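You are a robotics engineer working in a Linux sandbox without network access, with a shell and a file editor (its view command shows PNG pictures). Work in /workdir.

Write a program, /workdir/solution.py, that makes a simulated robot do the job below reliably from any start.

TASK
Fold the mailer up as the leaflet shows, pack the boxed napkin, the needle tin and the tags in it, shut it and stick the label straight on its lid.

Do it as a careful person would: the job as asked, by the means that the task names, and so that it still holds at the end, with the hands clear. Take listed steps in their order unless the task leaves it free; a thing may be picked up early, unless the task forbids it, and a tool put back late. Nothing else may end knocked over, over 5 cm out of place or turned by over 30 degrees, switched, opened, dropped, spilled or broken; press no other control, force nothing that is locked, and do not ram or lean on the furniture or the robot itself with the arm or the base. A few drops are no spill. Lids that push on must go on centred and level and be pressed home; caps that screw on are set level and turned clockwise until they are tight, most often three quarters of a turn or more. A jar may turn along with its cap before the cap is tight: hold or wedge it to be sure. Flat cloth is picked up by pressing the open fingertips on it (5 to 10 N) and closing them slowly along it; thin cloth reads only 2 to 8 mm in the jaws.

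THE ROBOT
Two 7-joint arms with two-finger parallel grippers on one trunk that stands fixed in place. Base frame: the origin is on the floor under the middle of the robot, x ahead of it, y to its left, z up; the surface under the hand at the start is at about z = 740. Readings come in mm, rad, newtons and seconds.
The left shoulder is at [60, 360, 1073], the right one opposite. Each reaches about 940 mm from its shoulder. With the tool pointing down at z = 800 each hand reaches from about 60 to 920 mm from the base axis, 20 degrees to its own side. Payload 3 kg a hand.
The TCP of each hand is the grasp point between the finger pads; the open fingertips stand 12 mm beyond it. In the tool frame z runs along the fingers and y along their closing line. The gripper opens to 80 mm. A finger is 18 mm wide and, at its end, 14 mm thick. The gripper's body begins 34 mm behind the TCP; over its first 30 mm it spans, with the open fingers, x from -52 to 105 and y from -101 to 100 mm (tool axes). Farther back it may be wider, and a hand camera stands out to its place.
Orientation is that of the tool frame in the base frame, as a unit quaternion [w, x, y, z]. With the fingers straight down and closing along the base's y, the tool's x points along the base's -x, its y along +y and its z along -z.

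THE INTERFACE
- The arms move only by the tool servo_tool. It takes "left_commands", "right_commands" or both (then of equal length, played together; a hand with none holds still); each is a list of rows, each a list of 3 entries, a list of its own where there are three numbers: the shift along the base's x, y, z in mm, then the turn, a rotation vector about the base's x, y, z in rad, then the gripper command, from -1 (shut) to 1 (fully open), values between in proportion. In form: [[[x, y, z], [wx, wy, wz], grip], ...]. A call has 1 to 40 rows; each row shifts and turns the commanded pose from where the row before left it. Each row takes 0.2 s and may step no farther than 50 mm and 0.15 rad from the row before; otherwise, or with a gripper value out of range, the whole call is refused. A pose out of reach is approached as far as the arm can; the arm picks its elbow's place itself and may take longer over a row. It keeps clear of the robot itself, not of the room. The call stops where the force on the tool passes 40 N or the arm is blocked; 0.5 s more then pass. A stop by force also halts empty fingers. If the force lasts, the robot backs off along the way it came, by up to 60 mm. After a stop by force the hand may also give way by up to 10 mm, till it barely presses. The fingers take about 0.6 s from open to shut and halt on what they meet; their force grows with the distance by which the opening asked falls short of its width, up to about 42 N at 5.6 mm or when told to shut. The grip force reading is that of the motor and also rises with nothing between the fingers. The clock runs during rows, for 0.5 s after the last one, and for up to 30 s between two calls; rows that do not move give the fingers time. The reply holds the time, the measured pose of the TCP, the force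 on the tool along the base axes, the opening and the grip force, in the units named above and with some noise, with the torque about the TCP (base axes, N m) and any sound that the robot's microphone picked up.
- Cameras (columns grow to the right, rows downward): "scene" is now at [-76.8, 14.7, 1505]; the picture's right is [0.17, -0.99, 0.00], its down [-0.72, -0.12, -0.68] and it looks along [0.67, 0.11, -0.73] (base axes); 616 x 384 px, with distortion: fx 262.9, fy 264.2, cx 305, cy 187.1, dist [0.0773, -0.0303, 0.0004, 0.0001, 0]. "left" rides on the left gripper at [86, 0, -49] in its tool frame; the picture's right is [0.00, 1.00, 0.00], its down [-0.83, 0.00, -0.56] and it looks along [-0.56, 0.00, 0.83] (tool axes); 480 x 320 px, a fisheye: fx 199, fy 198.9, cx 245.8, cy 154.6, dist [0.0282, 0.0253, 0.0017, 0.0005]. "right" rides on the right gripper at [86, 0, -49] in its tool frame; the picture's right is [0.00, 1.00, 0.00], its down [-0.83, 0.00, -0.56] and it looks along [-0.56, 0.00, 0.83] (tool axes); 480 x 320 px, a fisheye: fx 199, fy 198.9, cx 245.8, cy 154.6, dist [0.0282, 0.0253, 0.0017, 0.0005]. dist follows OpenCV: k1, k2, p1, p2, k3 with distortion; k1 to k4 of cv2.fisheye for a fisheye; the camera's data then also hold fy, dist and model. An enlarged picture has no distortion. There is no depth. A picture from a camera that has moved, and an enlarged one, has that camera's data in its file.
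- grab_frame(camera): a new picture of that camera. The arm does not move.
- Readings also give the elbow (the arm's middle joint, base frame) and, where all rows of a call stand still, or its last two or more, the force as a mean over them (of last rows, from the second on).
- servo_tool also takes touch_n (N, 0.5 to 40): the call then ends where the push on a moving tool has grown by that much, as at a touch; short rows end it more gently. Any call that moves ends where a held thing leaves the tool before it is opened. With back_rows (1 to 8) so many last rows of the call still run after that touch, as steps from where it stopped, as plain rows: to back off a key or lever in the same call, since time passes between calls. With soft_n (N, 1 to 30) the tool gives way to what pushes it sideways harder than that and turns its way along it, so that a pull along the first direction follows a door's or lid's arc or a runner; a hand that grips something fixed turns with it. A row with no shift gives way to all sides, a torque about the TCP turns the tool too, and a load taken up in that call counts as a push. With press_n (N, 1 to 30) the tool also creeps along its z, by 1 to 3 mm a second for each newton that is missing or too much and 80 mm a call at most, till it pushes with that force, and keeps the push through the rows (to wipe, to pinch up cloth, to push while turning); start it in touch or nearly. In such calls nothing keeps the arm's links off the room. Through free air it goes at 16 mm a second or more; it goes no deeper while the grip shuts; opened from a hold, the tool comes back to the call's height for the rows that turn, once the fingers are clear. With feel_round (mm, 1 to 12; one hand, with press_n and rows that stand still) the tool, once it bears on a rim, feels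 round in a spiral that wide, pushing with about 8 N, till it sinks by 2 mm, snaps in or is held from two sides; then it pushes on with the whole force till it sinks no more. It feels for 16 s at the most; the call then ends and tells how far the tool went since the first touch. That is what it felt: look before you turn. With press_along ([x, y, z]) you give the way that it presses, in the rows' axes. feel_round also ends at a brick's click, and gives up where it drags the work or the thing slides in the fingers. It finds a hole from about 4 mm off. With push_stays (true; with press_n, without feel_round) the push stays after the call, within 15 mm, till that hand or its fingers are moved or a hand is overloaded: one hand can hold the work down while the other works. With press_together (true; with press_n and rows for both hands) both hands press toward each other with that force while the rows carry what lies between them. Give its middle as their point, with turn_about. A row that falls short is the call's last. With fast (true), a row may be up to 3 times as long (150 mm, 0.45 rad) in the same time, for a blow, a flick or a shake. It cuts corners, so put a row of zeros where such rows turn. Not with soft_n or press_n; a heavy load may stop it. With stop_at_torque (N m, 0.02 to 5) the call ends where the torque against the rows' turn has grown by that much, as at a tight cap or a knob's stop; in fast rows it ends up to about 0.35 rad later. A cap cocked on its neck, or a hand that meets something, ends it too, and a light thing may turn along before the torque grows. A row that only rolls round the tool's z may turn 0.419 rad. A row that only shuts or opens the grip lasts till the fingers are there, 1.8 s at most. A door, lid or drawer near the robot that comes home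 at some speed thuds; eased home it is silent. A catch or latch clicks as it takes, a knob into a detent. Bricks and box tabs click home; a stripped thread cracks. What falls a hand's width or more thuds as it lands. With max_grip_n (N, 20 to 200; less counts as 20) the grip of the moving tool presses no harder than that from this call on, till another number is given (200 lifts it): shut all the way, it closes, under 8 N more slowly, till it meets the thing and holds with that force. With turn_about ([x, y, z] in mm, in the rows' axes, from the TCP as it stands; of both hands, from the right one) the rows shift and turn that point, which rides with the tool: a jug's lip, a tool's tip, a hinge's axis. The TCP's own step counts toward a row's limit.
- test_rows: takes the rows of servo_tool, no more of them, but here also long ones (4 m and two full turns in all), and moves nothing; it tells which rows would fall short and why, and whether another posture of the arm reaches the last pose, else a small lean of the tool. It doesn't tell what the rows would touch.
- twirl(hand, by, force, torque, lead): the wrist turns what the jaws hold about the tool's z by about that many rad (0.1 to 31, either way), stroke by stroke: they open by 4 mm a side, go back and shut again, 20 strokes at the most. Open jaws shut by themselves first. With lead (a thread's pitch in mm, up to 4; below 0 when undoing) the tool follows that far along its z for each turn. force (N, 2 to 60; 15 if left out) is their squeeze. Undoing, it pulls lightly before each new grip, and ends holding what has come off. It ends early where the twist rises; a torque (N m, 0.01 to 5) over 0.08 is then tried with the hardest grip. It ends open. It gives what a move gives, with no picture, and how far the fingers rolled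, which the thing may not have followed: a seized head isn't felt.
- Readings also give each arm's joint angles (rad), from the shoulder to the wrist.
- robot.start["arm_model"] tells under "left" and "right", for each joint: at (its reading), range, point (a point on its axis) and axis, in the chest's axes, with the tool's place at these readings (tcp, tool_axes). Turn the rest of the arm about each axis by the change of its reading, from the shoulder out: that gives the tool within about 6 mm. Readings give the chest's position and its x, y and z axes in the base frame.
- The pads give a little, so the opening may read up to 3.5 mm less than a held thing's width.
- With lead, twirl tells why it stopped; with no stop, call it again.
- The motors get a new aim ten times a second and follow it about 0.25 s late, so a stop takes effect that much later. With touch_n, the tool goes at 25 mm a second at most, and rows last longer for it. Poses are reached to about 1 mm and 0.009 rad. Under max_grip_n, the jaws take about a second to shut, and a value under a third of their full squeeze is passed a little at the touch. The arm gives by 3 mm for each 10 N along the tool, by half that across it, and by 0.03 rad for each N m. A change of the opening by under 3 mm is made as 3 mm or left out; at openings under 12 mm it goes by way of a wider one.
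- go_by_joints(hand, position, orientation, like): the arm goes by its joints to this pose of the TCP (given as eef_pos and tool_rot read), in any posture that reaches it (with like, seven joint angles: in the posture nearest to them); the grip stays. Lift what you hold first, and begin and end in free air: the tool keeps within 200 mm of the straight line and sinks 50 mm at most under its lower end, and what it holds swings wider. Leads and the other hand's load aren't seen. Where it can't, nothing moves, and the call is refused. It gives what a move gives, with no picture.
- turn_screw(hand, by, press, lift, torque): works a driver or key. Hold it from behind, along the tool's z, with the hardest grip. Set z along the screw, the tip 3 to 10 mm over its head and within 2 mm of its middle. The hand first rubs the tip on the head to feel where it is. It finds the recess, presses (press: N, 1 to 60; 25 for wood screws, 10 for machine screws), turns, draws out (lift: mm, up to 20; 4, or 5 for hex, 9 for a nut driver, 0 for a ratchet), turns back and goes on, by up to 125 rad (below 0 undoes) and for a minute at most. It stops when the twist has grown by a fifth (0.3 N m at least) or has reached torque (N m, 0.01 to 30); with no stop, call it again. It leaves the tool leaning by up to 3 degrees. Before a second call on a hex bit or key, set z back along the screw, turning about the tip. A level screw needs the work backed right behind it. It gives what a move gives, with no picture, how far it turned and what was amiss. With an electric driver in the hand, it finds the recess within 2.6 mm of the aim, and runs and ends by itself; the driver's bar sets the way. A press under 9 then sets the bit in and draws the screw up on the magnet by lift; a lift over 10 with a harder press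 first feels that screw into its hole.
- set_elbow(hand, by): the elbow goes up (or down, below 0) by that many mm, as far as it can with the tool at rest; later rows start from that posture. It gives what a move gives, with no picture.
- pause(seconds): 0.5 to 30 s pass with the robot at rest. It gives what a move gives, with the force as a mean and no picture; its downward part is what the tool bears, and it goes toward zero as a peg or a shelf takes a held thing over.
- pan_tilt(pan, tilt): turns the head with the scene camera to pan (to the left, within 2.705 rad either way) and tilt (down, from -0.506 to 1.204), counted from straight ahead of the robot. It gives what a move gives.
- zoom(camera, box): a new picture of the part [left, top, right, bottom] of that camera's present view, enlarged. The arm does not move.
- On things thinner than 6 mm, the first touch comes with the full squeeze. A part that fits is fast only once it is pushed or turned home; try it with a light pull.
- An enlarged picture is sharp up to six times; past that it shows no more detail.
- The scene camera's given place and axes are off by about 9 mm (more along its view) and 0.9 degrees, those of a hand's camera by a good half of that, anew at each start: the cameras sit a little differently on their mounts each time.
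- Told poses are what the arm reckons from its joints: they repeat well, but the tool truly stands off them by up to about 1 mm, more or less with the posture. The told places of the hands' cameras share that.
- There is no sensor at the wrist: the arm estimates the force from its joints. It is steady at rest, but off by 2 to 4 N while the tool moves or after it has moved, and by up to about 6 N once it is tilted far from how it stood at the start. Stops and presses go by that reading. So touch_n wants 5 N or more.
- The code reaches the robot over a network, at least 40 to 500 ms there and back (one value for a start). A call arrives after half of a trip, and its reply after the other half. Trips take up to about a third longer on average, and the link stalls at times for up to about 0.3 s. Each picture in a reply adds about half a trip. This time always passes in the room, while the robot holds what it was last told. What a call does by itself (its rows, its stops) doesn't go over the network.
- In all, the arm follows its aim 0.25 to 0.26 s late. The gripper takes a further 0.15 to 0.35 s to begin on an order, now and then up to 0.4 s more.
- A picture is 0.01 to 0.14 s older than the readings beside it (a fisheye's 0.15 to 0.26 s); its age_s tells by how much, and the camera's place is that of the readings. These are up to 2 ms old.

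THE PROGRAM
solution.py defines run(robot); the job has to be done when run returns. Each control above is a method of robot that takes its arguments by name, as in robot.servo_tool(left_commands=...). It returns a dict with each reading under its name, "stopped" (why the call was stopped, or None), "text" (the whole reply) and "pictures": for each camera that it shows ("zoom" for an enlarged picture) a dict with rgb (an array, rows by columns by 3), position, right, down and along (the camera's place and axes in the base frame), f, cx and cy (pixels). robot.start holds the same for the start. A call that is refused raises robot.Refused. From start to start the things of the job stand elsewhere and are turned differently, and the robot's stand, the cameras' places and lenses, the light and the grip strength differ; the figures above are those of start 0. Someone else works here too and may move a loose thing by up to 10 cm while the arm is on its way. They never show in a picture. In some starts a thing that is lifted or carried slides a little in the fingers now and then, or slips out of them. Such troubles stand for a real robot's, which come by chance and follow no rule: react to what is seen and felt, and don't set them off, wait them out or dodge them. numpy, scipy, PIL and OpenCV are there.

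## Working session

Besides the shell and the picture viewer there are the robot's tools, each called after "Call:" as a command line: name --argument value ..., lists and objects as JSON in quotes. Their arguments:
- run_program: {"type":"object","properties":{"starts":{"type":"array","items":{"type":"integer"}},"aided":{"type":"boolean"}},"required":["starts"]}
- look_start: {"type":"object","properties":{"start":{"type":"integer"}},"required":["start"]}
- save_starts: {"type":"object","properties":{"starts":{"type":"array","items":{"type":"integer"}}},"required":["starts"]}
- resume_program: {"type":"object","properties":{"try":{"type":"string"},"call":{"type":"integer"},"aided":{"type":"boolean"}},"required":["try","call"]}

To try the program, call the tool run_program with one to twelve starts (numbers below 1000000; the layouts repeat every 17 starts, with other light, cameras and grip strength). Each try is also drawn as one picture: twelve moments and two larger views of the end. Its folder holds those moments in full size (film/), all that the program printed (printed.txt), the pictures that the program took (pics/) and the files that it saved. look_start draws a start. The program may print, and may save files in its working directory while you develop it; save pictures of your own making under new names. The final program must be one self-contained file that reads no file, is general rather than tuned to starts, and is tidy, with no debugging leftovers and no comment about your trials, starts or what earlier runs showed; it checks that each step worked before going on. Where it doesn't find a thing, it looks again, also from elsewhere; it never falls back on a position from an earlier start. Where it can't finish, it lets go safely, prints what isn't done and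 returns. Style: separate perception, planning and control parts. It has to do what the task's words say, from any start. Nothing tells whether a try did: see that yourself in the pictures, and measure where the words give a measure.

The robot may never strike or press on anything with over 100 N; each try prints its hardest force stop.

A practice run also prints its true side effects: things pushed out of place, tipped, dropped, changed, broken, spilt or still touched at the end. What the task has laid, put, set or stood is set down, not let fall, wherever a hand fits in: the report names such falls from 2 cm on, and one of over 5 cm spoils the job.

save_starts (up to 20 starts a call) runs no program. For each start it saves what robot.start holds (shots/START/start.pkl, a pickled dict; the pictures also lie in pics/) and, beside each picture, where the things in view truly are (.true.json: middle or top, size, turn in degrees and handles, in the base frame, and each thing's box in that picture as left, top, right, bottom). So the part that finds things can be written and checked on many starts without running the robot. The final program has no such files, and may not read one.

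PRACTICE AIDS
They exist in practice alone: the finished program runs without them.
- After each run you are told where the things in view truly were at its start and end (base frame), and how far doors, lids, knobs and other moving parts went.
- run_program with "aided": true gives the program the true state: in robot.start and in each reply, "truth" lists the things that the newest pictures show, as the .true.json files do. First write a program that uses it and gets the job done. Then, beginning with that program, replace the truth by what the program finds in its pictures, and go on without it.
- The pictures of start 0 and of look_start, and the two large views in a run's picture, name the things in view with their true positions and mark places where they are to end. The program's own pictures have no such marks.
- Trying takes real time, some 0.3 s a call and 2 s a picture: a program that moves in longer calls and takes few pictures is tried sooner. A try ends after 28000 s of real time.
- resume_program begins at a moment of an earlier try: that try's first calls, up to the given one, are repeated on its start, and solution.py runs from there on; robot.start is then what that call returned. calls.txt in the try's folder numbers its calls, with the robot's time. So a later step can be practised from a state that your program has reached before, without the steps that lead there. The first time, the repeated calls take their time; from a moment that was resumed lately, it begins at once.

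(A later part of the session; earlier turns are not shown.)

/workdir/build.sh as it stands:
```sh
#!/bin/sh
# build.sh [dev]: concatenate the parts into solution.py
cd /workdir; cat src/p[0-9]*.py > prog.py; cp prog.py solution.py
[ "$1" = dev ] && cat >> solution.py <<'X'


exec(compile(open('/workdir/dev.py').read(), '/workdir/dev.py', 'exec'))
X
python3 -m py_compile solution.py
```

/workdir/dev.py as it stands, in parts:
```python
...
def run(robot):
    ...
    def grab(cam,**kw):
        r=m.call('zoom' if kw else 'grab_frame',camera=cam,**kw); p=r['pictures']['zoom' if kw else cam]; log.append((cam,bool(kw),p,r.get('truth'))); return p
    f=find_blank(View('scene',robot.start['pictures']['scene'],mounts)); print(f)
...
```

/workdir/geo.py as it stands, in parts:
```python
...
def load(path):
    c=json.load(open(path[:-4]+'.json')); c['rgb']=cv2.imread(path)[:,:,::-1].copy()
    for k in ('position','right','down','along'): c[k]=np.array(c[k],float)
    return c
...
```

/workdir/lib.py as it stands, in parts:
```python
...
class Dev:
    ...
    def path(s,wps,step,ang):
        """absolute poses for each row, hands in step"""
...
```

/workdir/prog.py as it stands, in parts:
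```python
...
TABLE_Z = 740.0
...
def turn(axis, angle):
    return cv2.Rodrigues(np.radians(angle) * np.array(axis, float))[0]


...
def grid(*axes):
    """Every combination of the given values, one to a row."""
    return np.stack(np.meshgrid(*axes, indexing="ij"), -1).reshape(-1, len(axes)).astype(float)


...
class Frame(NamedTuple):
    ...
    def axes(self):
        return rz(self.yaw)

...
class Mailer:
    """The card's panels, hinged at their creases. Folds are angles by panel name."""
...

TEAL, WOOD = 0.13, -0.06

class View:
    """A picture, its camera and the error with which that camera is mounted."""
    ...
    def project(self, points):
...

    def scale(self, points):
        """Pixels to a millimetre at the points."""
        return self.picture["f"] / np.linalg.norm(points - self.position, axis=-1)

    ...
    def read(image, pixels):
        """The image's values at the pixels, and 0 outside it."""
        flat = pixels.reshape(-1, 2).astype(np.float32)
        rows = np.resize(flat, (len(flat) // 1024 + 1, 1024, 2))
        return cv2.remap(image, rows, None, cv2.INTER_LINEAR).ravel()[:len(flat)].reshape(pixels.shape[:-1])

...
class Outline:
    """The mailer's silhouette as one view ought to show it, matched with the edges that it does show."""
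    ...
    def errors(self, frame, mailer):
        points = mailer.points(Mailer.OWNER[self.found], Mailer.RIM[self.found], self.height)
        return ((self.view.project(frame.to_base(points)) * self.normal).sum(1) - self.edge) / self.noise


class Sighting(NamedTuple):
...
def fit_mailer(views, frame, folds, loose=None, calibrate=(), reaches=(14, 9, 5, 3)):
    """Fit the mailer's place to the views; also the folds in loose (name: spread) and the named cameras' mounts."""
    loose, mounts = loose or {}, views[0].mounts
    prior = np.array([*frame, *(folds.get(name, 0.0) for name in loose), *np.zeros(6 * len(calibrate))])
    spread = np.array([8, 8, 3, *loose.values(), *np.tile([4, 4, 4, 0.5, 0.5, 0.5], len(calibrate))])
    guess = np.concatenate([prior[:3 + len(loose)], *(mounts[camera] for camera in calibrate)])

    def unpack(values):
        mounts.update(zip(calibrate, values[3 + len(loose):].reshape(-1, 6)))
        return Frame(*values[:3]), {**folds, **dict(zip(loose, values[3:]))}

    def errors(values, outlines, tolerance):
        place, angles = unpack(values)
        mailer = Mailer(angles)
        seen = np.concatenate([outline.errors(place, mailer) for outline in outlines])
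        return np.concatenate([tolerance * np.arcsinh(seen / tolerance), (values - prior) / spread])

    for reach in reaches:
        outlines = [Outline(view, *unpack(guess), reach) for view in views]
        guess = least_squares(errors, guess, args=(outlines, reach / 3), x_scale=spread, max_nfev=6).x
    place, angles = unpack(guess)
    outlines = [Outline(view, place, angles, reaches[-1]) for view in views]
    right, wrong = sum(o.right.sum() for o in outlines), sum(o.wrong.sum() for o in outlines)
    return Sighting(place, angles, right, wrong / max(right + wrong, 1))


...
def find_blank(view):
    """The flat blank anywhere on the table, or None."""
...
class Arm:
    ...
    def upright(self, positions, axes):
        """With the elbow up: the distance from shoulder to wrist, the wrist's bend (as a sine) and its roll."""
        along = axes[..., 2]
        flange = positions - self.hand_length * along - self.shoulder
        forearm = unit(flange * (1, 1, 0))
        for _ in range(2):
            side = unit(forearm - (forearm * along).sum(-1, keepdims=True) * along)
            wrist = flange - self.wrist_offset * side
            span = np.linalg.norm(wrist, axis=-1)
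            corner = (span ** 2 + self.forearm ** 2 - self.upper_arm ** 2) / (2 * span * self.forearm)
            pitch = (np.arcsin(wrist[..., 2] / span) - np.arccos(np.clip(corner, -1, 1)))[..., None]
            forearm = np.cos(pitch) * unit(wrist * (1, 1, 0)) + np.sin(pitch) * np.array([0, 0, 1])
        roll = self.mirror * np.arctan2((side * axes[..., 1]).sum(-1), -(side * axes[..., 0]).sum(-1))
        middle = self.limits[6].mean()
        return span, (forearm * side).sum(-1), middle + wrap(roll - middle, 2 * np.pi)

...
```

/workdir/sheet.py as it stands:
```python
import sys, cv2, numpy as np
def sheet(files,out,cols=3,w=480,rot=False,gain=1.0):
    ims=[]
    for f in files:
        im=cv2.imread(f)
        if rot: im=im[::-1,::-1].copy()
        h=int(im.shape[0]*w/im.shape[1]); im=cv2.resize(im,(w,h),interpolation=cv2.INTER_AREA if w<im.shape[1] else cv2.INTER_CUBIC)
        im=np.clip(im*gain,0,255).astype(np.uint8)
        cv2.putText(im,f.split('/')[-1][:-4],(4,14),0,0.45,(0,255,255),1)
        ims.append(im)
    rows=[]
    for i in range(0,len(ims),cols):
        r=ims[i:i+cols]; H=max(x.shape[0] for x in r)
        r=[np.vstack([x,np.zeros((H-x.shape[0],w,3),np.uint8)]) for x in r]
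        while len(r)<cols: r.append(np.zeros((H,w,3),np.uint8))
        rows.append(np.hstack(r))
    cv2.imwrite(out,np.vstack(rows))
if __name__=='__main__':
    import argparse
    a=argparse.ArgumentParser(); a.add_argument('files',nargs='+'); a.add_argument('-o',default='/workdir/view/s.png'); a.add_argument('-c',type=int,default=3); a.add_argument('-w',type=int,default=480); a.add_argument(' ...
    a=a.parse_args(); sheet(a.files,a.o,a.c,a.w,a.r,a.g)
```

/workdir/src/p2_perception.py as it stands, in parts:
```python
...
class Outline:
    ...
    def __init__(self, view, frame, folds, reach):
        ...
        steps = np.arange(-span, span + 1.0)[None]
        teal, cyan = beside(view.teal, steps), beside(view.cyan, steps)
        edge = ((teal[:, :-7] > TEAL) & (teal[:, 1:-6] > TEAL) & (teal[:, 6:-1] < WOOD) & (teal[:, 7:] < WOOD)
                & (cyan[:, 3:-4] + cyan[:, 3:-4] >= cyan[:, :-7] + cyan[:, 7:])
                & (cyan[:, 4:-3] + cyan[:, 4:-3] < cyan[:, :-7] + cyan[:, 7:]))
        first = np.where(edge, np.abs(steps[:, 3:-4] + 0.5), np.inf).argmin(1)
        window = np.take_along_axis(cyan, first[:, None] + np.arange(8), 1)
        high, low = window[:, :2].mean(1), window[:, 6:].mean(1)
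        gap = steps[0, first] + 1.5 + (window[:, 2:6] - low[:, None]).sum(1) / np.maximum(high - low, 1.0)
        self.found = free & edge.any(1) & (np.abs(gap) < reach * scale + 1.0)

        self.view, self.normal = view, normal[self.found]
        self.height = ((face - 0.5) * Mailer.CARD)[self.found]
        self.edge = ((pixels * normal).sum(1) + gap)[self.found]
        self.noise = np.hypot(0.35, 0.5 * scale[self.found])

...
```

Call:
run_program --starts '[8,11,14]' --aided true

```text
start 8: the program ran to its end; ended at 59 s after 36 calls; force stops 0; side effects: none; picture: runs/080_start8/film.png
truly, at the start (base frame, mm): mailer middle [631.0, 234.0, 741.0], turned -37.0 degrees; boxed napkin middle [682.0, -138.0, 754.0], turned 99.0 degrees; mailer inside top [633.0, 238.0, 743.0], turned -37.0 degrees; needle tin middle [768.0, -176.0, 754.0], turned 92.0 degrees; tags middle [756.0, -81.0, 754.0], turned 101.0 degrees; label middle [588.0, -150.0, 821.0], turned 97.0 degrees; mailer left outer wall middle [535.0, 308.0, 741.0], turned to -0.0 degrees (shut 90.0, open 0.0); mailer left front ear middle [495.0, 234.0, 741.0], turned to -0.0 degrees (shut 90.0, open 0.0); mailer left wall top middle [506.0, 330.0, 741.0], turned to -0.0 degrees (shut 90.0, open 0.0); label feeder middle [543.0, -155.0, 783.0], turned 97.0 degrees; mailer left back ear middle [596.0, 365.0, 741.0], turned to 0.0 degrees (shut 90.0, open 0.0); mailer front wall middle [580.0, 168.0, 741.0], turned to 0.0 degrees (shut 90.0, open 0.0); mailer left inner wall middle [479.0, 351.0, 741.0], turned to -0.0 degrees (shut 90.0, open 0.0); mailer back wall middle [682.0, 301.0, 741.0], turned to -0.0 degrees (shut 90.0, open 0.0); order board middle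 [638.0, -143.0, 743.0], turned 97.0 degrees; mailer left lid wing middle [652.0, 428.0, 741.0], turned to 0.0 degrees (shut 90.0, open 0.0)
truly, at the end (base frame, mm): mailer middle [631.0, 234.0, 741.0], turned -37.0 degrees; boxed napkin middle [682.0, -138.0, 754.0], turned 99.0 degrees; mailer inside top [633.0, 238.0, 743.0], turned -37.0 degrees; needle tin middle [768.0, -176.0, 754.0], turned 92.0 degrees; tags middle [756.0, -81.0, 754.0], turned 101.0 degrees; label middle [588.0, -150.0, 821.0], turned 97.0 degrees; label feeder middle [543.0, -155.0, 783.0], turned 97.0 degrees; order board middle [638.0, -143.0, 743.0], turned 97.0 degrees; mailer right front ear middle [666.0, 104.0, 741.0], turned to -0.0 degrees (shut 90.0, open 0.0); mailer front wall middle [580.0, 168.0, 741.0], turned to 0.0 degrees (shut 90.0, open 0.0); mailer right inner wall middle [783.0, 118.0, 741.0], turned to -0.0 degrees (shut 90.0, open 0.0); mailer right wall top middle [756.0, 139.0, 741.0], turned to -0.0 degrees (shut 90.0, open 0.0); mailer right outer wall middle [727.0, 161.0, 741.0], turned to -0.0 degrees (shut 90.0, open 0.0); mailer left front ear middle [495.0, 234.0, 741.0], turned to -0.0 degrees (shut 90.0, open 0.0); mailer right back ear middle [767.0, 235.0, 741.0], turned to 0.0 degrees (shut 90.0, open 0.0); mailer left inner wall middle [479.0, 351.0, 741.0], turned to -0.0 degrees (shut 90.0, open 0.0)
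truly, parts that move: mailer left outer wall turns from 90 (shut) to 0 (open) degrees: -0 at the start, -0 to -0 on the way, -0 at the end; mailer left front ear turns from 90 (shut) to 0 (open) degrees: -0 at the start, -0 to -0 on the way, -0 at the end; mailer left wall top turns from 90 (shut) to 0 (open) degrees: -0 at the start, -0 to -0 on the way, -0 at the end; mailer left back ear turns from 90 (shut) to 0 (open) degrees: 0 at the start, 0 to 0 on the way, 0 at the end; mailer front wall turns from 90 (shut) to 0 (open) degrees: 0 at the start, 0 to 0 on the way, 0 at the end; mailer left inner wall turns from 90 (shut) to 0 (open) degrees: -0 at the start, -0 to -0 on the way, -0 at the end; mailer back wall turns from 90 (shut) to 0 (open) degrees: -0 at the start, -0 to -0 on the way, -0 at the end; mailer left lid wing turns from 90 (shut) to 0 (open) degrees: 0 at the start, 0 to 0 on the way, 0 at the end
Frame(x=np.float64(672.8723931621952), y=np.float64(252.08717049485045), yaw=np.float64(-36.900664062676256))
left -170 strain 0.0 q7 1.49 -0.83 fk [ 0.1  0.1 -0.4] t 9.6
left -90 strain 0.0 q7 -0.12 0.09 fk [-0.4  0.  -0.4] t 14.5
left -10 strain 0.0 q7 -1.61 0.99 fk [-0.4  0.9 -0.6] t 20.1
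left -90 strain 0.0 q7 -0.01 0.00 fk [-0.5  0.6 -0.6] t 25.7
right 0 strain 0.0 q7 0.92 -0.64 fk [-0.6  0.1 -0.2] t 32.7
right -60 strain 0.0 q7 -0.27 0.26 fk [-0.1  0.7  0.4] t 36.4
right -120 strain 0.0 q7 -1.27 1.00 fk [ 0.5 -0.2 -1.1] t 39.8

start 11: the program ran to its end; ended at 66 s after 36 calls; force stops 0; side effects: none; picture: runs/080_start11/film.png
truly, at the start (base frame, mm): mailer middle [543.0, 85.0, 741.0], turned -59.0 degrees; boxed napkin middle [559.0, -288.0, 754.0], turned -88.0 degrees; mailer inside top [546.0, 87.0, 743.0], turned -59.0 degrees; needle tin middle [479.0, -240.0, 754.0], turned -95.0 degrees; tags middle [479.0, -336.0, 754.0], turned -86.0 degrees; label middle [654.0, -288.0, 821.0], turned -90.0 degrees; mailer front wall middle [471.0, 42.0, 741.0], turned to 0.0 degrees (shut 90.0, open 0.0); mailer left front ear middle [417.0, 135.0, 741.0], turned to -0.0 degrees (shut 90.0, open 0.0); mailer left outer wall middle [481.0, 189.0, 741.0], turned to -0.0 degrees (shut 90.0, open 0.0); mailer right front ear middle [528.0, -50.0, 741.0], turned to -0.0 degrees (shut 90.0, open 0.0); mailer left wall top middle [462.0, 220.0, 741.0], turned to -0.0 degrees (shut 90.0, open 0.0); mailer back wall middle [615.0, 128.0, 741.0], turned to -0.0 degrees (shut 90.0, open 0.0); label feeder middle [700.0, -289.0, 783.0], turned -90.0 degrees; mailer right outer wall middle [605.0, -19.0, 741.0], turned to -0.0 degrees (shut 90.0, open 0.0); order board middle [604.0, -288.0, 743.0], turned -90.0 degrees; mailer left back ear middle [558.0, 220.0, 741.0], turned to 0.0 degrees (shut 90.0, open 0.0)
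truly, at the end (base frame, mm): mailer middle [543.0, 85.0, 741.0], turned -59.0 degrees; boxed napkin middle [559.0, -288.0, 754.0], turned -88.0 degrees; mailer inside top [546.0, 87.0, 743.0], turned -59.0 degrees; needle tin middle [479.0, -240.0, 754.0], turned -95.0 degrees; tags middle [479.0, -336.0, 754.0], turned -86.0 degrees; label middle [654.0, -288.0, 821.0], turned -90.0 degrees; mailer right inner wall middle [642.0, -79.0, 741.0], turned to -0.0 degrees (shut 90.0, open 0.0); mailer right wall top middle [624.0, -49.0, 741.0], turned to -0.0 degrees (shut 90.0, open 0.0); mailer right outer wall middle [605.0, -19.0, 741.0], turned to -0.0 degrees (shut 90.0, open 0.0); mailer right front ear middle [528.0, -50.0, 741.0], turned to -0.0 degrees (shut 90.0, open 0.0); mailer right back ear middle [669.0, 35.0, 741.0], turned to 0.0 degrees (shut 90.0, open 0.0); label feeder middle [700.0, -289.0, 783.0], turned -90.0 degrees; mailer front wall middle [471.0, 42.0, 741.0], turned to 0.0 degrees (shut 90.0, open 0.0); mailer right lid wing middle [737.0, 84.0, 741.0], turned to 0.0 degrees (shut 90.0, open 0.0); order board middle [604.0, -288.0, 743.0], turned -90.0 degrees; mailer back wall middle [615.0, 128.0, 741.0], turned to -0.0 degrees (shut 90.0, open 0.0)
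truly, parts that move: mailer front wall turns from 90 (shut) to 0 (open) degrees: 0 at the start, 0 to 0 on the way, 0 at the end; mailer left front ear turns from 90 (shut) to 0 (open) degrees: -0 at the start, -0 to -0 on the way, -0 at the end; mailer left outer wall turns from 90 (shut) to 0 (open) degrees: -0 at the start, -0 to -0 on the way, -0 at the end; mailer right front ear turns from 90 (shut) to 0 (open) degrees: -0 at the start, -0 to -0 on the way, -0 at the end; mailer left wall top turns from 90 (shut) to 0 (open) degrees: -0 at the start, -0 to -0 on the way, -0 at the end; mailer back wall turns from 90 (shut) to 0 (open) degrees: -0 at the start, -0 to -0 on the way, -0 at the end; mailer right outer wall turns from 90 (shut) to 0 (open) degrees: -0 at the start, -0 to -0 on the way, -0 at the end; mailer left back ear turns from 90 (shut) to 0 (open) degrees: 0 at the start, 0 to 0 on the way, 0 at the end
Frame(x=np.float64(590.7491041425894), y=np.float64(79.2444307632757), yaw=np.float64(-59.259242452463916))
left -170 strain 0.0 q7 1.18 -0.53 fk [-0.2  0.  -0.2] t 11.4
left -90 strain 0.0 q7 -0.49 0.29 fk [-0.1  0.   0.2] t 17.2
left -10 strain 0.0 q7 -1.91 1.27 fk [-0.7 -0.3 -0.3] t 24.7
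left -90 strain 0.0 q7 -0.33 0.27 fk [ 0.5 -0.3 -0.3] t 31.0
right 0 strain 0.0 q7 1.10 -0.64 fk [-0.1  0.5  0.7] t 37.9
right -60 strain 0.0 q7 -0.13 0.07 fk [0.9 0.  1.2] t 42.3
right -120 strain 0.0 q7 -1.11 0.59 fk [-0.3 -0.6 -0.2] t 47.7

start 14: the program crashed; ended at 5 s after 2 calls; force stops 1, the hardest at 40 N; side effects: none; picture: runs/080_start14/film.png
truly, at the start (base frame, mm): mailer middle [555.0, 323.0, 741.0], turned -88.0 degrees; boxed napkin middle [770.0, -152.0, 754.0], turned 21.0 degrees; mailer inside top [559.0, 323.0, 743.0], turned -88.0 degrees; needle tin middle [750.0, -244.0, 754.0], turned 14.0 degrees; tags middle [841.0, -212.0, 754.0], turned 23.0 degrees; label middle [739.0, -62.0, 821.0], turned 19.0 degrees; label feeder middle [724.0, -19.0, 783.0], turned 19.0 degrees; mailer front wall middle [471.0, 320.0, 741.0], turned to -0.0 degrees (shut 90.0, open 0.0); order board middle [755.0, -110.0, 743.0], turned 19.0 degrees; mailer right front ear middle [477.0, 212.0, 741.0], turned to -0.0 degrees (shut 90.0, open 0.0); mailer right outer wall middle [560.0, 202.0, 741.0], turned to -0.0 degrees (shut 90.0, open 0.0); mailer left front ear middle [468.0, 427.0, 741.0], turned to -0.0 degrees (shut 90.0, open 0.0); mailer right wall top middle [561.0, 166.0, 741.0], turned to -0.0 degrees (shut 90.0, open 0.0); mailer right inner wall middle [562.0, 131.0, 741.0], turned to -0.0 degrees (shut 90.0, open 0.0); mailer left outer wall middle [550.0, 444.0, 741.0], turned to -0.0 degrees (shut 90.0, open 0.0); mailer back wall middle [639.0, 326.0, 741.0], turned to -0.0 degrees (shut 90.0, open 0.0)
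truly, at the end (base frame, mm): mailer middle [555.0, 323.0, 741.0], turned -88.0 degrees; boxed napkin middle [770.0, -152.0, 754.0], turned 21.0 degrees; mailer inside top [559.0, 323.0, 743.0], turned -88.0 degrees; needle tin middle [750.0, -244.0, 754.0], turned 14.0 degrees; tags middle [841.0, -212.0, 754.0], turned 23.0 degrees; label middle [739.0, -62.0, 821.0], turned 19.0 degrees; mailer left inner wall middle [548.0, 514.0, 741.0], turned to -0.0 degrees (shut 90.0, open 0.0); mailer left wall top middle [549.0, 480.0, 741.0], turned to -0.0 degrees (shut 90.0, open 0.0); mailer left front ear middle [468.0, 427.0, 741.0], turned to -0.0 degrees (shut 90.0, open 0.0); mailer left outer wall middle [550.0, 444.0, 741.0], turned to -0.0 degrees (shut 90.0, open 0.0); mailer left back ear middle [633.0, 434.0, 741.0], turned to 0.0 degrees (shut 90.0, open 0.0); mailer front wall middle [471.0, 320.0, 741.0], turned to -0.0 degrees (shut 90.0, open 0.0)
truly, parts that move: mailer front wall turns from 90 (shut) to 0 (open) degrees: -0 at the start, -0 to -0 on the way, -0 at the end; mailer right front ear turns from 90 (shut) to 0 (open) degrees: -0 at the start, -0 to -0 on the way, -0 at the end; mailer right outer wall turns from 90 (shut) to 0 (open) degrees: -0 at the start, -0 to -0 on the way, -0 at the end; mailer left front ear turns from 90 (shut) to 0 (open) degrees: -0 at the start, -0 to -0 on the way, -0 at the end; mailer right wall top turns from 90 (shut) to 0 (open) degrees: -0 at the start, -0 to -0 on the way, -0 at the end; mailer right inner wall turns from 90 (shut) to 0 (open) degrees: -0 at the start, -0 to -0 on the way, -0 at the end; mailer left outer wall turns from 90 (shut) to 0 (open) degrees: -0 at the start, -0 to -0 on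 the way, -0 at the end; mailer back wall turns from 90 (shut) to 0 (open) degrees: -0 at the start, -0 to -0 on the way, -0 at the end
Frame(x=np.float64(555.3943422576971), y=np.float64(315.6267857238798), yaw=np.float64(-86.74304494033784))
Traceback (most recent call last):
  File "/workdir/dev.py", line 10, in run
    for h in HANDS: m.swing(h,park[h])
                    ~~~~~~~^^^^^^^^^^^
  File "solution.py", line 664, in swing
    raise Trouble(f"a swing was stopped: {reply['stopped']}")
<run_path>.Trouble: a swing was stopped: stopped (right hand): the force on the tool passed its limit at 40 N (the readings are from after the stop); the commanded pose is now the measured one
```

```bash
cd /workdir; cat runs/080_start14/calls.txt | cut -c1-400; ls runs/080_start14/film; python3 sheet.py $(ls runs/080_start14/film/* | tail -3) shots/14/pics/000_scene.png -w 600 -c 2
```

```text
1 3.1 s go_by_joints
2 4.9 s go_by_joints
00_0s.png
01_0s.png
02_0s.png
03_0s.png
04_0s.png
05_0s.png
06_5s.png
07_5s.png
08_5s.png
09_5s.png
10_5s.png
11_5s.png
```

View /workdir/view/s.png

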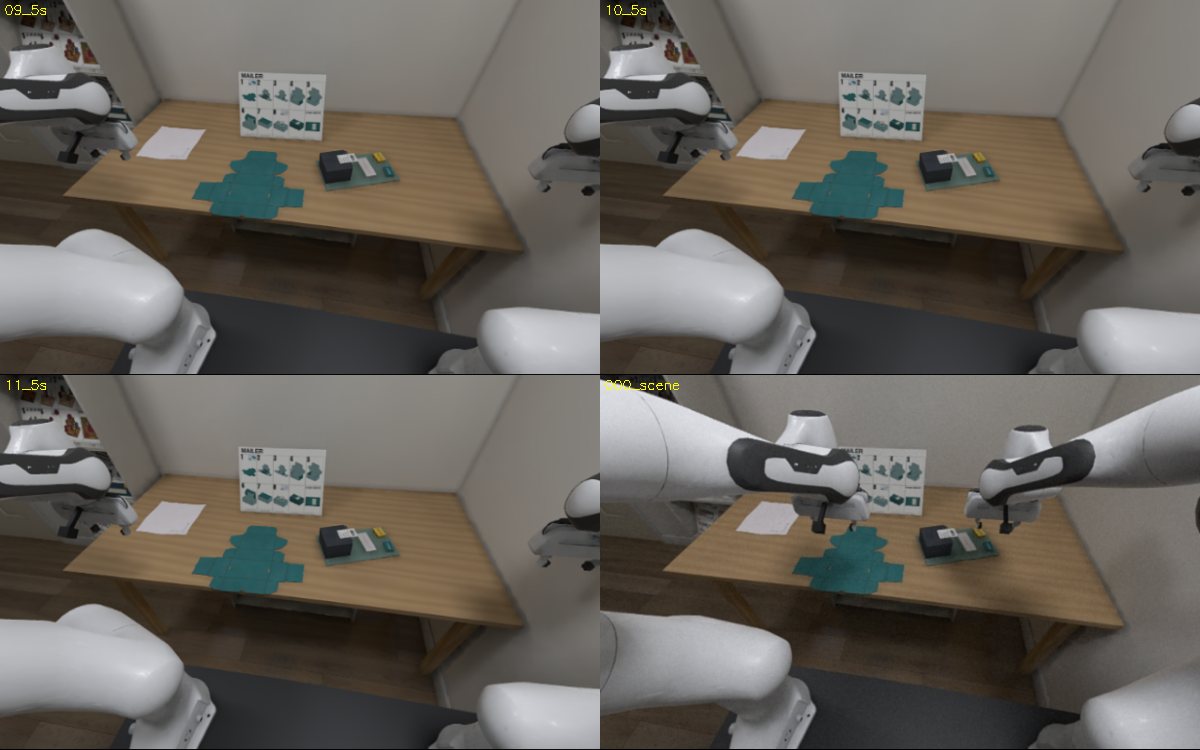

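```bash
cd /workdir; sed -i 's/roll = self.mirror \* np.arctan2/roll = -self.mirror * np.arctan2/' src/p3_planning.py; ./build.sh dev; cat > /tmp/t2.py <<'E'
import sys; sys.path.insert(0,'/workdir')
from prog import *
import pickle,json,time
np.set_printoptions(precision=2,suppress=True,linewidth=200)
for s in (8,11):
    log=pickle.load(open(f'/workdir/runs/080_start{s}/survey.pkl','rb')); mounts={k:np.zeros(6) for k in ('scene','left','right')}
    V=[]
    for cam,z,p,tr in log: V.append(View(cam,p,mounts,V[-1] if z else None))
    print({k:(v if k!='rgb' else v.shape) for k,v in log[1][2].items()})
    T={t['name']:t for *_,tr in log for t in tr or []}; m=T['mailer']; TT=np.array([*m['centre'][:2],m['yaw']])
    f=find_blank(V[0]); f=fit_mailer(V[2:6],f,{},reaches=(60,40,25)).frame; print(np.array(f)-TT)
    f=fit_mailer(V[2:6],f,{},reaches=(25,15)).frame
    g=fit_mailer(V[2:6],f,{},calibrate=('left',),reaches=(25,14,8,5,3)); print(np.array(g.frame)-TT)
    g=fit_mailer(V[:9],g.frame,{},calibrate=tuple(mounts),reaches=(50,25,14,8,5,3,3))
    print(s,np.array(g.frame)-TT,g.support,round(g.misfit,2),mounts)
    for v in V:
        o=Outline(v,g.frame,{},4); e=o.errors(g.frame,Mailer({}))*o.noise; h=fit_mailer([v],g.frame,{})
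        print('  ',v.camera,len(e),'rms px %.2f mean %.2f'%(np.sqrt(np.mean(e**2)),e.mean()),np.array(h.frame)-np.array(g.frame))
ims=[]
for s in range(17):
    st=pickle.load(open(f'/workdir/shots/{s}/start.pkl','rb')); v=View('scene',st['pictures']['scene'],{'scene':np.zeros(6)})
    P=grid(np.arange(1300,200,-6),np.arange(1000,-1000,-6),[740]); t=v.read(v.teal,v.project(P)).reshape(184,-1); im=np.clip(128+t*900,0,255).astype(np.uint8)
    for y in (-500,-600,-700): im[::4,(1000-y)//6]=255
    cv2.putText(im,str(s),(2,14),0,.5,255,1); ims.append(im)
ims+=[im*0]*3
cv2.imwrite('/workdir/view/s.png',np.vstack([np.hstack(ims[i:i+4]) for i in range(0,20,4)]))
E
python3 /tmp/t2.py
```

```text
{'position': array([ -74. ,    3.6, 1507.5]), 'right': array([ 0.04, -1.  ,  0.  ]), 'down': array([-0.71, -0.03, -0.7 ]), 'along': array([ 0.7 ,  0.03, -0.71]), 'f': 887.2, 'cx': 513.5, 'cy': 209.2, 'age_s': 0.031, 'rgb': (385, 616, 3)}
[41.38 18.43  0.03]
[41.38 18.43  0.03]
8 [-1.04  1.15 -0.63] 1048 0.03 {'scene': array([13.04, 14.31,  7.88, -0.94, -0.29,  0.38]), 'left': array([-0.,  0., -0.,  0., -0.,  0.]), 'right': array([ 0.02, -4.96, -3.39, -0.02, -0.56, -0.21])}
   scene 210 rms px 0.32 mean 0.05 [0.7  0.73 0.02]
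   scene 225 rms px 0.45 mean 0.01 [-0.16 -0.13 -0.01]
   left 0 rms px nan mean nan [0. 0. 0.]
   left 0 rms px nan mean nan [0. 0. 0.]
   left 0 rms px nan mean nan [0. 0. 0.]
   left 0 rms px nan mean nan [0. 0. 0.]
   right 215 rms px 0.30 mean 0.03 [-0.04  0.08  0.01]
   right 202 rms px 0.31 mean -0.06 [-0.02 -0.06 -0.05]
   right 175 rms px 0.29 mean 0.07 [ 0.11 -0.06  0.06]
   right 193 rms px 0.57 mean 0.13 [2.1  1.59 0.16]
   right 172 rms px 0.72 mean 0.21 [ 2.7   4.63 -0.09]
   right 5 rms px 0.67 mean -0.14 [1.4  0.13 0.02]
{'position': array([ -80.2,  -19.1, 1501.4]), 'right': array([-0.22, -0.97,  0.  ]), 'down': array([-0.74,  0.17, -0.65]), 'along': array([ 0.64, -0.14, -0.76]), 'f': 823.7, 'cx': 531.5, 'cy': 200.9, 'age_s': 0.129, 'rgb': (385, 616, 3)}
[0.65 0.95 0.31]
[-0.26  0.58  0.02]
11 [-0.32  1.08 -0.11] 1785 0.01 {'scene': array([12.59, 12.42, -9.19, -1.29, -0.8 , -0.4 ]), 'left': array([-1.45, -8.77, 16.2 , -0.36, -0.43,  0.38]), 'right': array([ 2.31, -5.99, -8.98, -0.01,  0.09,  0.64])}
   scene 207 rms px 0.37 mean 0.07 [1.06 0.6  0.01]
   scene 221 rms px 0.36 mean 0.02 [-0.2  -0.11 -0.  ]
   left 208 rms px 0.43 mean 0.08 [-0.19 -0.21 -0.07]
   left 190 rms px 0.40 mean -0.13 [ 0.24 -0.04 -0.01]
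   left 198 rms px 0.32 mean -0.03 [-0.05 -0.41  0.03]
   left 165 rms px 0.39 mean 0.21 [-0.23 -0.23 -0.01]
   right 215 rms px 0.38 mean -0.04 [ 0.21  0.35 -0.04]
   right 196 rms px 0.29 mean 0.02 [-0.08  0.1  -0.05]
   right 172 rms px 0.36 mean 0.16 [-0.21  0.72  0.01]
   right 212 rms px 0.38 mean 0.18 [0.39 0.4  0.05]
   right 194 rms px 0.55 mean -0.02 [ 0.83  2.58 -0.12]
   right 97 rms px 0.97 mean 0.45 [ 1.4   1.79 -0.19]
numpy/_core/fromnumeric.py:3860: RuntimeWarning: Mean of empty slice.
  return _methods._mean(a, axis=axis, dtype=dtype,
numpy/_core/_methods.py:144: RuntimeWarning: invalid value encountered in scalar divide
  ret = ret.dtype.type(ret / rcount)
/tmp/t2.py:18: RuntimeWarning: Mean of empty slice.
  print('  ',v.camera,len(e),'rms px %.2f mean %.2f'%(np.sqrt(np.mean(e**2)),e.mean()),np.array(h.frame)-np.array(g.frame))
```

View /workdir/view/s.png

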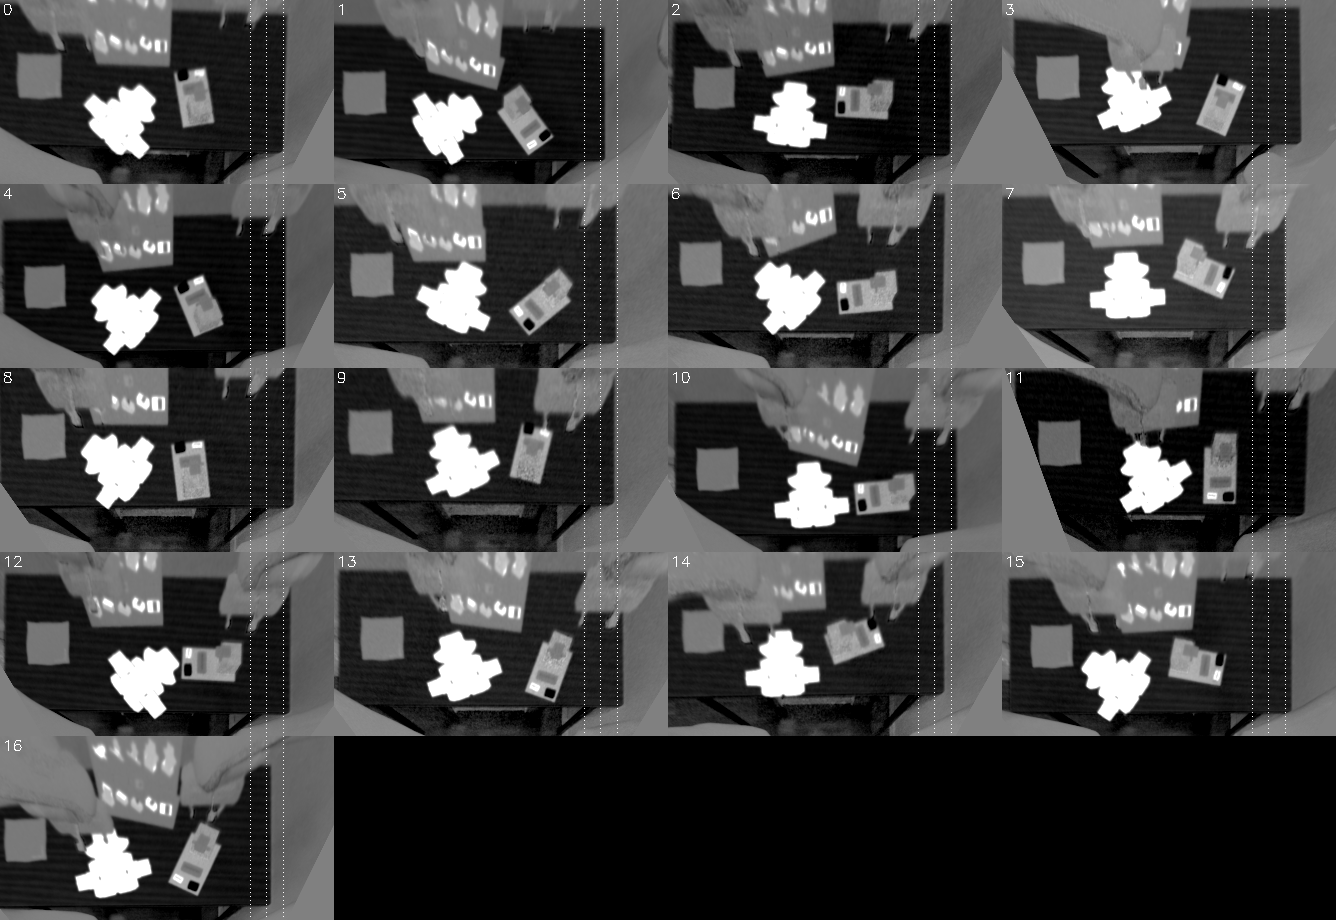

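```bash
cd /workdir; python3 - <<'E'
s=open('src/p2_perception.py').read()
a=s.index('TEAL, WOOD ='); b=s.index('    def scale(self')
s=s[:a]+'''TEAL, WOOD = 0.12, -0.065
WOOD_COLOUR = np.array([1.25, 1.0, 0.75])
MOUNT_SPREAD = np.array([6, 6, 10, 0.6, 0.6, 0.6, 1.0])


class Camera:
    """What is learnt about a camera: its colour gains and its errors of place, tilt and focal length (percent)."""

    def __init__(self, picture):
        self.gains, self.errors = np.ones(3), np.zeros(7)
        view = View(self, picture)
        pixels = view.project(grid(np.arange(480, 900, 10), np.arange(-550, 600, 10), [TABLE_Z]))
        colours = np.stack([view.read(channel, pixels) for channel in view.channels], -1)
        colours = colours[colours.sum(1) > 120]
        if len(colours) > 100:
            shares = colours / colours.mean(1, keepdims=True)
            warmth = shares[:, 0] - shares[:, 2]
            self.gains = WOOD_COLOUR / np.median(shares[warmth > np.percentile(warmth, 55)], 0)


class View:
    """A picture with its colour maps. An enlarged picture names the whole one that it is a part of."""

    def __init__(self, camera, picture, whole=None):
        self.camera, self.picture = camera, picture
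        self.axes = np.array([picture["right"], picture["down"], picture["along"]])
        self.carrier = self.axes if whole is None else whole.axes
        self.channels = red, green, blue = cv2.split((picture["rgb"] * camera.gains).astype(np.float32))
        self.shape = red.shape
        self.light = (red + green + blue) / 3
        self.cyan = (green + blue) / 2 - red
        total = cv2.GaussianBlur(3 * self.light, (0, 0), 0.7) + 12
        self.teal = cv2.GaussianBlur(self.cyan, (0, 0), 0.7) / total
        self.yellow = cv2.GaussianBlur((red + green) / 2 - blue, (0, 0), 0.7) / total

    @property
    def position(self):
        return self.picture["position"] + self.camera.errors[:3] @ self.carrier

    def project(self, points):
        tilt = turn(self.camera.errors[3:6] @ self.carrier, 1.0)
        x, y, z = np.moveaxis((np.asarray(points, float) - self.position) @ (tilt @ self.axes.T), -1, 0)
        lens = self.picture
        if lens.get("model") == "fisheye":
            radius = np.maximum(np.hypot(x, y), 1e-9)
            angle = np.minimum(np.arctan2(radius, z), 1.7)
            scale = angle * np.polyval([*lens["dist"][3::-1], 1], angle ** 2) / radius
            a, b = x * scale, y * scale
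        else:
            a, b = (np.clip(v / np.maximum(z, 1.0), -1.5, 1.5) for v in (x, y))
            if lens.get("dist") is not None:
                k1, k2, p1, p2, k3 = lens["dist"]
                r2 = a * a + b * b
                scale = np.polyval([k3, k2, k1, 1], r2)
                a, b = (a * scale + 2 * p1 * a * b + p2 * (r2 + 2 * a * a),
                        b * scale + 2 * p2 * a * b + p1 * (r2 + 2 * b * b))
        focal = np.array([lens["f"], lens.get("fy", lens["f"])]) * (1 + self.camera.errors[6] / 100)
        return np.stack([a, b], -1) * focal + (lens["cx"], lens["cy"])

'''+s[b:]
s=s.replace('''    """Fit the mailer's place to the views; also the folds in loose (name: spread) and the named cameras' mounts."""
    loose, mounts = loose or {}, views[0].mounts
''','''    """Fit the mailer's place to the views, and with it the folds in loose (name: spread) and some cameras' errors."""
    loose = loose or {}
''').replace("np.zeros(6 * len(calibrate))","np.zeros(7 * len(calibrate))").replace("np.tile([4, 4, 4, 0.5, 0.5, 0.5], len(calibrate))","np.tile(MOUNT_SPREAD, len(calibrate))")
s=s.replace("*(mounts[camera] for camera in calibrate)","*(camera.errors for camera in calibrate)")
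s=s.replace("        mounts.update(zip(calibrate, values[3 + len(loose):].reshape(-1, 6)))\n","        for camera, errors in zip(calibrate, values[3 + len(loose):].reshape(-1, 7)):\n            camera.errors = errors\n")
s=s.replace("def errors(values","def residuals(values").replace("least_squares(errors","least_squares(residuals")
open('src/p2_perception.py','w').write(s)
E
./build.sh dev; cat > /tmp/t2.py <<'E'
import sys; sys.path.insert(0,'/workdir')
from prog import *
import prog,pickle,json,time
np.set_printoptions(precision=2,suppress=True,linewidth=200)
for s in (8,11):
  for fs in (0.01,2):
    prog.MOUNT_SPREAD[6]=fs
    log=pickle.load(open(f'/workdir/runs/080_start{s}/survey.pkl','rb')); st=pickle.load(open(f'/workdir/shots/{s}/start.pkl','rb')); C={k:Camera(p) for k,p in st['pictures'].items()}
    V=[]
    for cam,z,p,tr in log: V.append(View(C[cam],p,V[-1] if z else None))
    T={t['name']:t for *_,tr in log for t in tr or []}; m=T['mailer']; TT=np.array([*m['centre'][:2],m['yaw']])
    f=find_blank(V[0]); f=fit_mailer(V[2:6],f,{},reaches=(60,40,25)).frame
    g=fit_mailer(V,f,{},calibrate=tuple(C.values()),reaches=(50,25,14,8,5,3,3))
    print(s,np.array(g.frame)-TT,g.support,round(g.misfit,2),*[c.errors for c in C.values()],sep=' ')
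    print('    ',' '.join('%.2f/%.2f'%(np.std(e),e.mean()) for v in V for o in [Outline(v,g.frame,{},4)] for e in [o.errors(g.frame,Mailer({}))*o.noise]))
  print('wood',np.array([np.percentile(v.read(v.teal,v.project(grid(np.arange(480, 900, 10), np.arange(-550, 600, 10), [TABLE_Z]))),20) for v in V]))
G=[]
for s in range(17):
    st=pickle.load(open(f'/workdir/shots/{s}/start.pkl','rb'))
    for k,p in st['pictures'].items():
        c=Camera(p); v=View(c,p); t=v.teal[v.light>35]; G.append([*c.gains,np.median(t[t>0.12]) if (t>0.12).sum()>300 else np.nan,np.median(v.teal[(v.light>np.percentile(v.light,98))&(v.teal>-0.08)])])
print(np.nanpercentile(G,[0,10,50,90,100],axis=0).T)
E
python3 /tmp/t2.py 2>&1 | grep -v -e Warn -e '^  re'
```

```text
8 [-1.89  0.61 -0.38] 2203 0.01 [16.79 14.61  8.31 -0.92 -0.48  0.21 -0.  ] [-0.45 -5.28 -3.25  0.02 -0.46 -0.43  0.01] [ 3.01  0.57 -1.93  0.4   0.3  -0.27  0.  ]
     0.31/0.05 0.44/0.01 0.42/0.07 0.30/-0.07 0.37/-0.05 0.38/0.23 0.36/0.10 0.29/0.12 0.36/0.19 0.33/0.24 0.49/0.23 0.24/0.47
8 [-1.89  0.55 -0.36] 2203 0.01 [13.75 14.6  21.14 -0.94 -0.32  0.21 -1.33] [-0.95 -5.73 -4.55 -0.06 -0.38 -0.44  0.35] [ 3.02  0.46 -2.74  0.38  0.29 -0.27  0.21]
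     0.30/0.06 0.41/-0.00 0.42/0.06 0.30/-0.11 0.36/-0.06 0.36/0.24 0.34/0.09 0.30/0.04 0.36/0.19 0.31/0.26 0.47/0.27 0.15/0.59
wood [-0.12 -0.11 -0.12 -0.12 -0.08 -0.12 -0.11 -0.11 -0.12 -0.12 -0.11 -0.12]
11 [-0.18  1.19  0.01] 2290 0.01 [13.99 12.17 -8.98 -1.28 -0.89 -0.5  -0.  ] [ 1.41 -4.81 -8.67  0.12  0.23  0.52  0.  ] [-1.67 -8.62 16.32 -0.34 -0.35  0.28 -0.  ]
     0.34/0.07 0.48/0.00 0.43/0.13 0.39/-0.11 0.40/-0.03 0.37/0.20 0.37/0.05 0.33/0.06 0.31/0.12 0.29/0.15 0.36/0.12 0.40/0.22
11 [-0.21  1.14  0.02] 2288 0.01 [ 9.9  11.49  4.45 -1.35 -0.65 -0.5  -1.59] [ 1.22 -4.94 -9.27  0.1   0.25  0.52  0.15] [-1.88 -8.5  17.25 -0.31 -0.32  0.28 -0.28]
     0.32/0.08 0.47/-0.01 0.43/0.11 0.38/-0.10 0.40/-0.05 0.35/0.19 0.37/0.06 0.32/0.04 0.30/0.12 0.28/0.16 0.34/0.14 0.41/0.23
wood [-0.12 -0.12 -0.12 -0.12 -0.12 -0.12 -0.12 -0.12 -0.12 -0.12 -0.12 -0.11]
[[ 0.96  0.98  1.    1.04  1.12]
 [ 0.97  0.98  1.    1.01  1.02]
 [ 0.88  0.95  1.    1.03  1.08]
 [ 0.18  0.19  0.2   0.2   0.2 ]
 [-0.03 -0.01 -0.01  0.    0.01]]
```

```bash
cd /workdir; python3 - <<'E'
s=open('src/p2_perception.py').read()
s=s.replace("[6, 6, 10, 0.6, 0.6, 0.6, 1.0]","[6, 6, 10, 0.6, 0.6, 0.6]").replace("its errors of place, tilt and focal length (percent)","the errors of its told place and tilt").replace("np.zeros(7)","np.zeros(6)").replace("errors[3:6]","errors[3:]")
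s=s.replace('''        focal = np.array([lens["f"], lens.get("fy", lens["f"])]) * (1 + self.camera.errors[6] / 100)
        return np.stack([a, b], -1) * focal + (lens["cx"], lens["cy"])''','''        return np.stack([a, b], -1) * (lens["f"], lens.get("fy", lens["f"])) + (lens["cx"], lens["cy"])''')
s=s.replace("7 * len(calibrate)","6 * len(calibrate)").replace("reshape(-1, 7)","reshape(-1, 6)").replace("steps[0, first] + 1.5 +","steps[0, first] + 1.6 +")
open('src/p2_perception.py','w').write(s)
E
./build.sh dev; ls runs/071_start13/pics runs/072_start13/pics | grep right.png | tr '\n' ' '; python3 - <<'E'
import cv2,glob,numpy as np
f=sorted(glob.glob('/workdir/runs/080_start8/pics/*right.png'))[-3:-1]+sorted(glob.glob('/workdir/runs/080_start11/pics/*right.png'))[-1:]+sorted(glob.glob('/workdir/runs/072_start13/pics/*right.png'))[0:12:2][:6]
import os; os.system('python3 /workdir/sheet.py '+' '.join(f)+' -w 480 -c 3 -g 1.3')
E
```

```text
316_right.png 318_right.png 320_right.png 329_right.png 332_right.png 334_right.png 336_right.png 346_right.png 349_right.png 351_right.png 353_right.png 362_right.png 316_right.png 318_right.png 320_right.png 329_right.png 332_right.png 334_right.png 336_right.png 346_right.png 349_right.png 351_right.png 353_right.png 
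```

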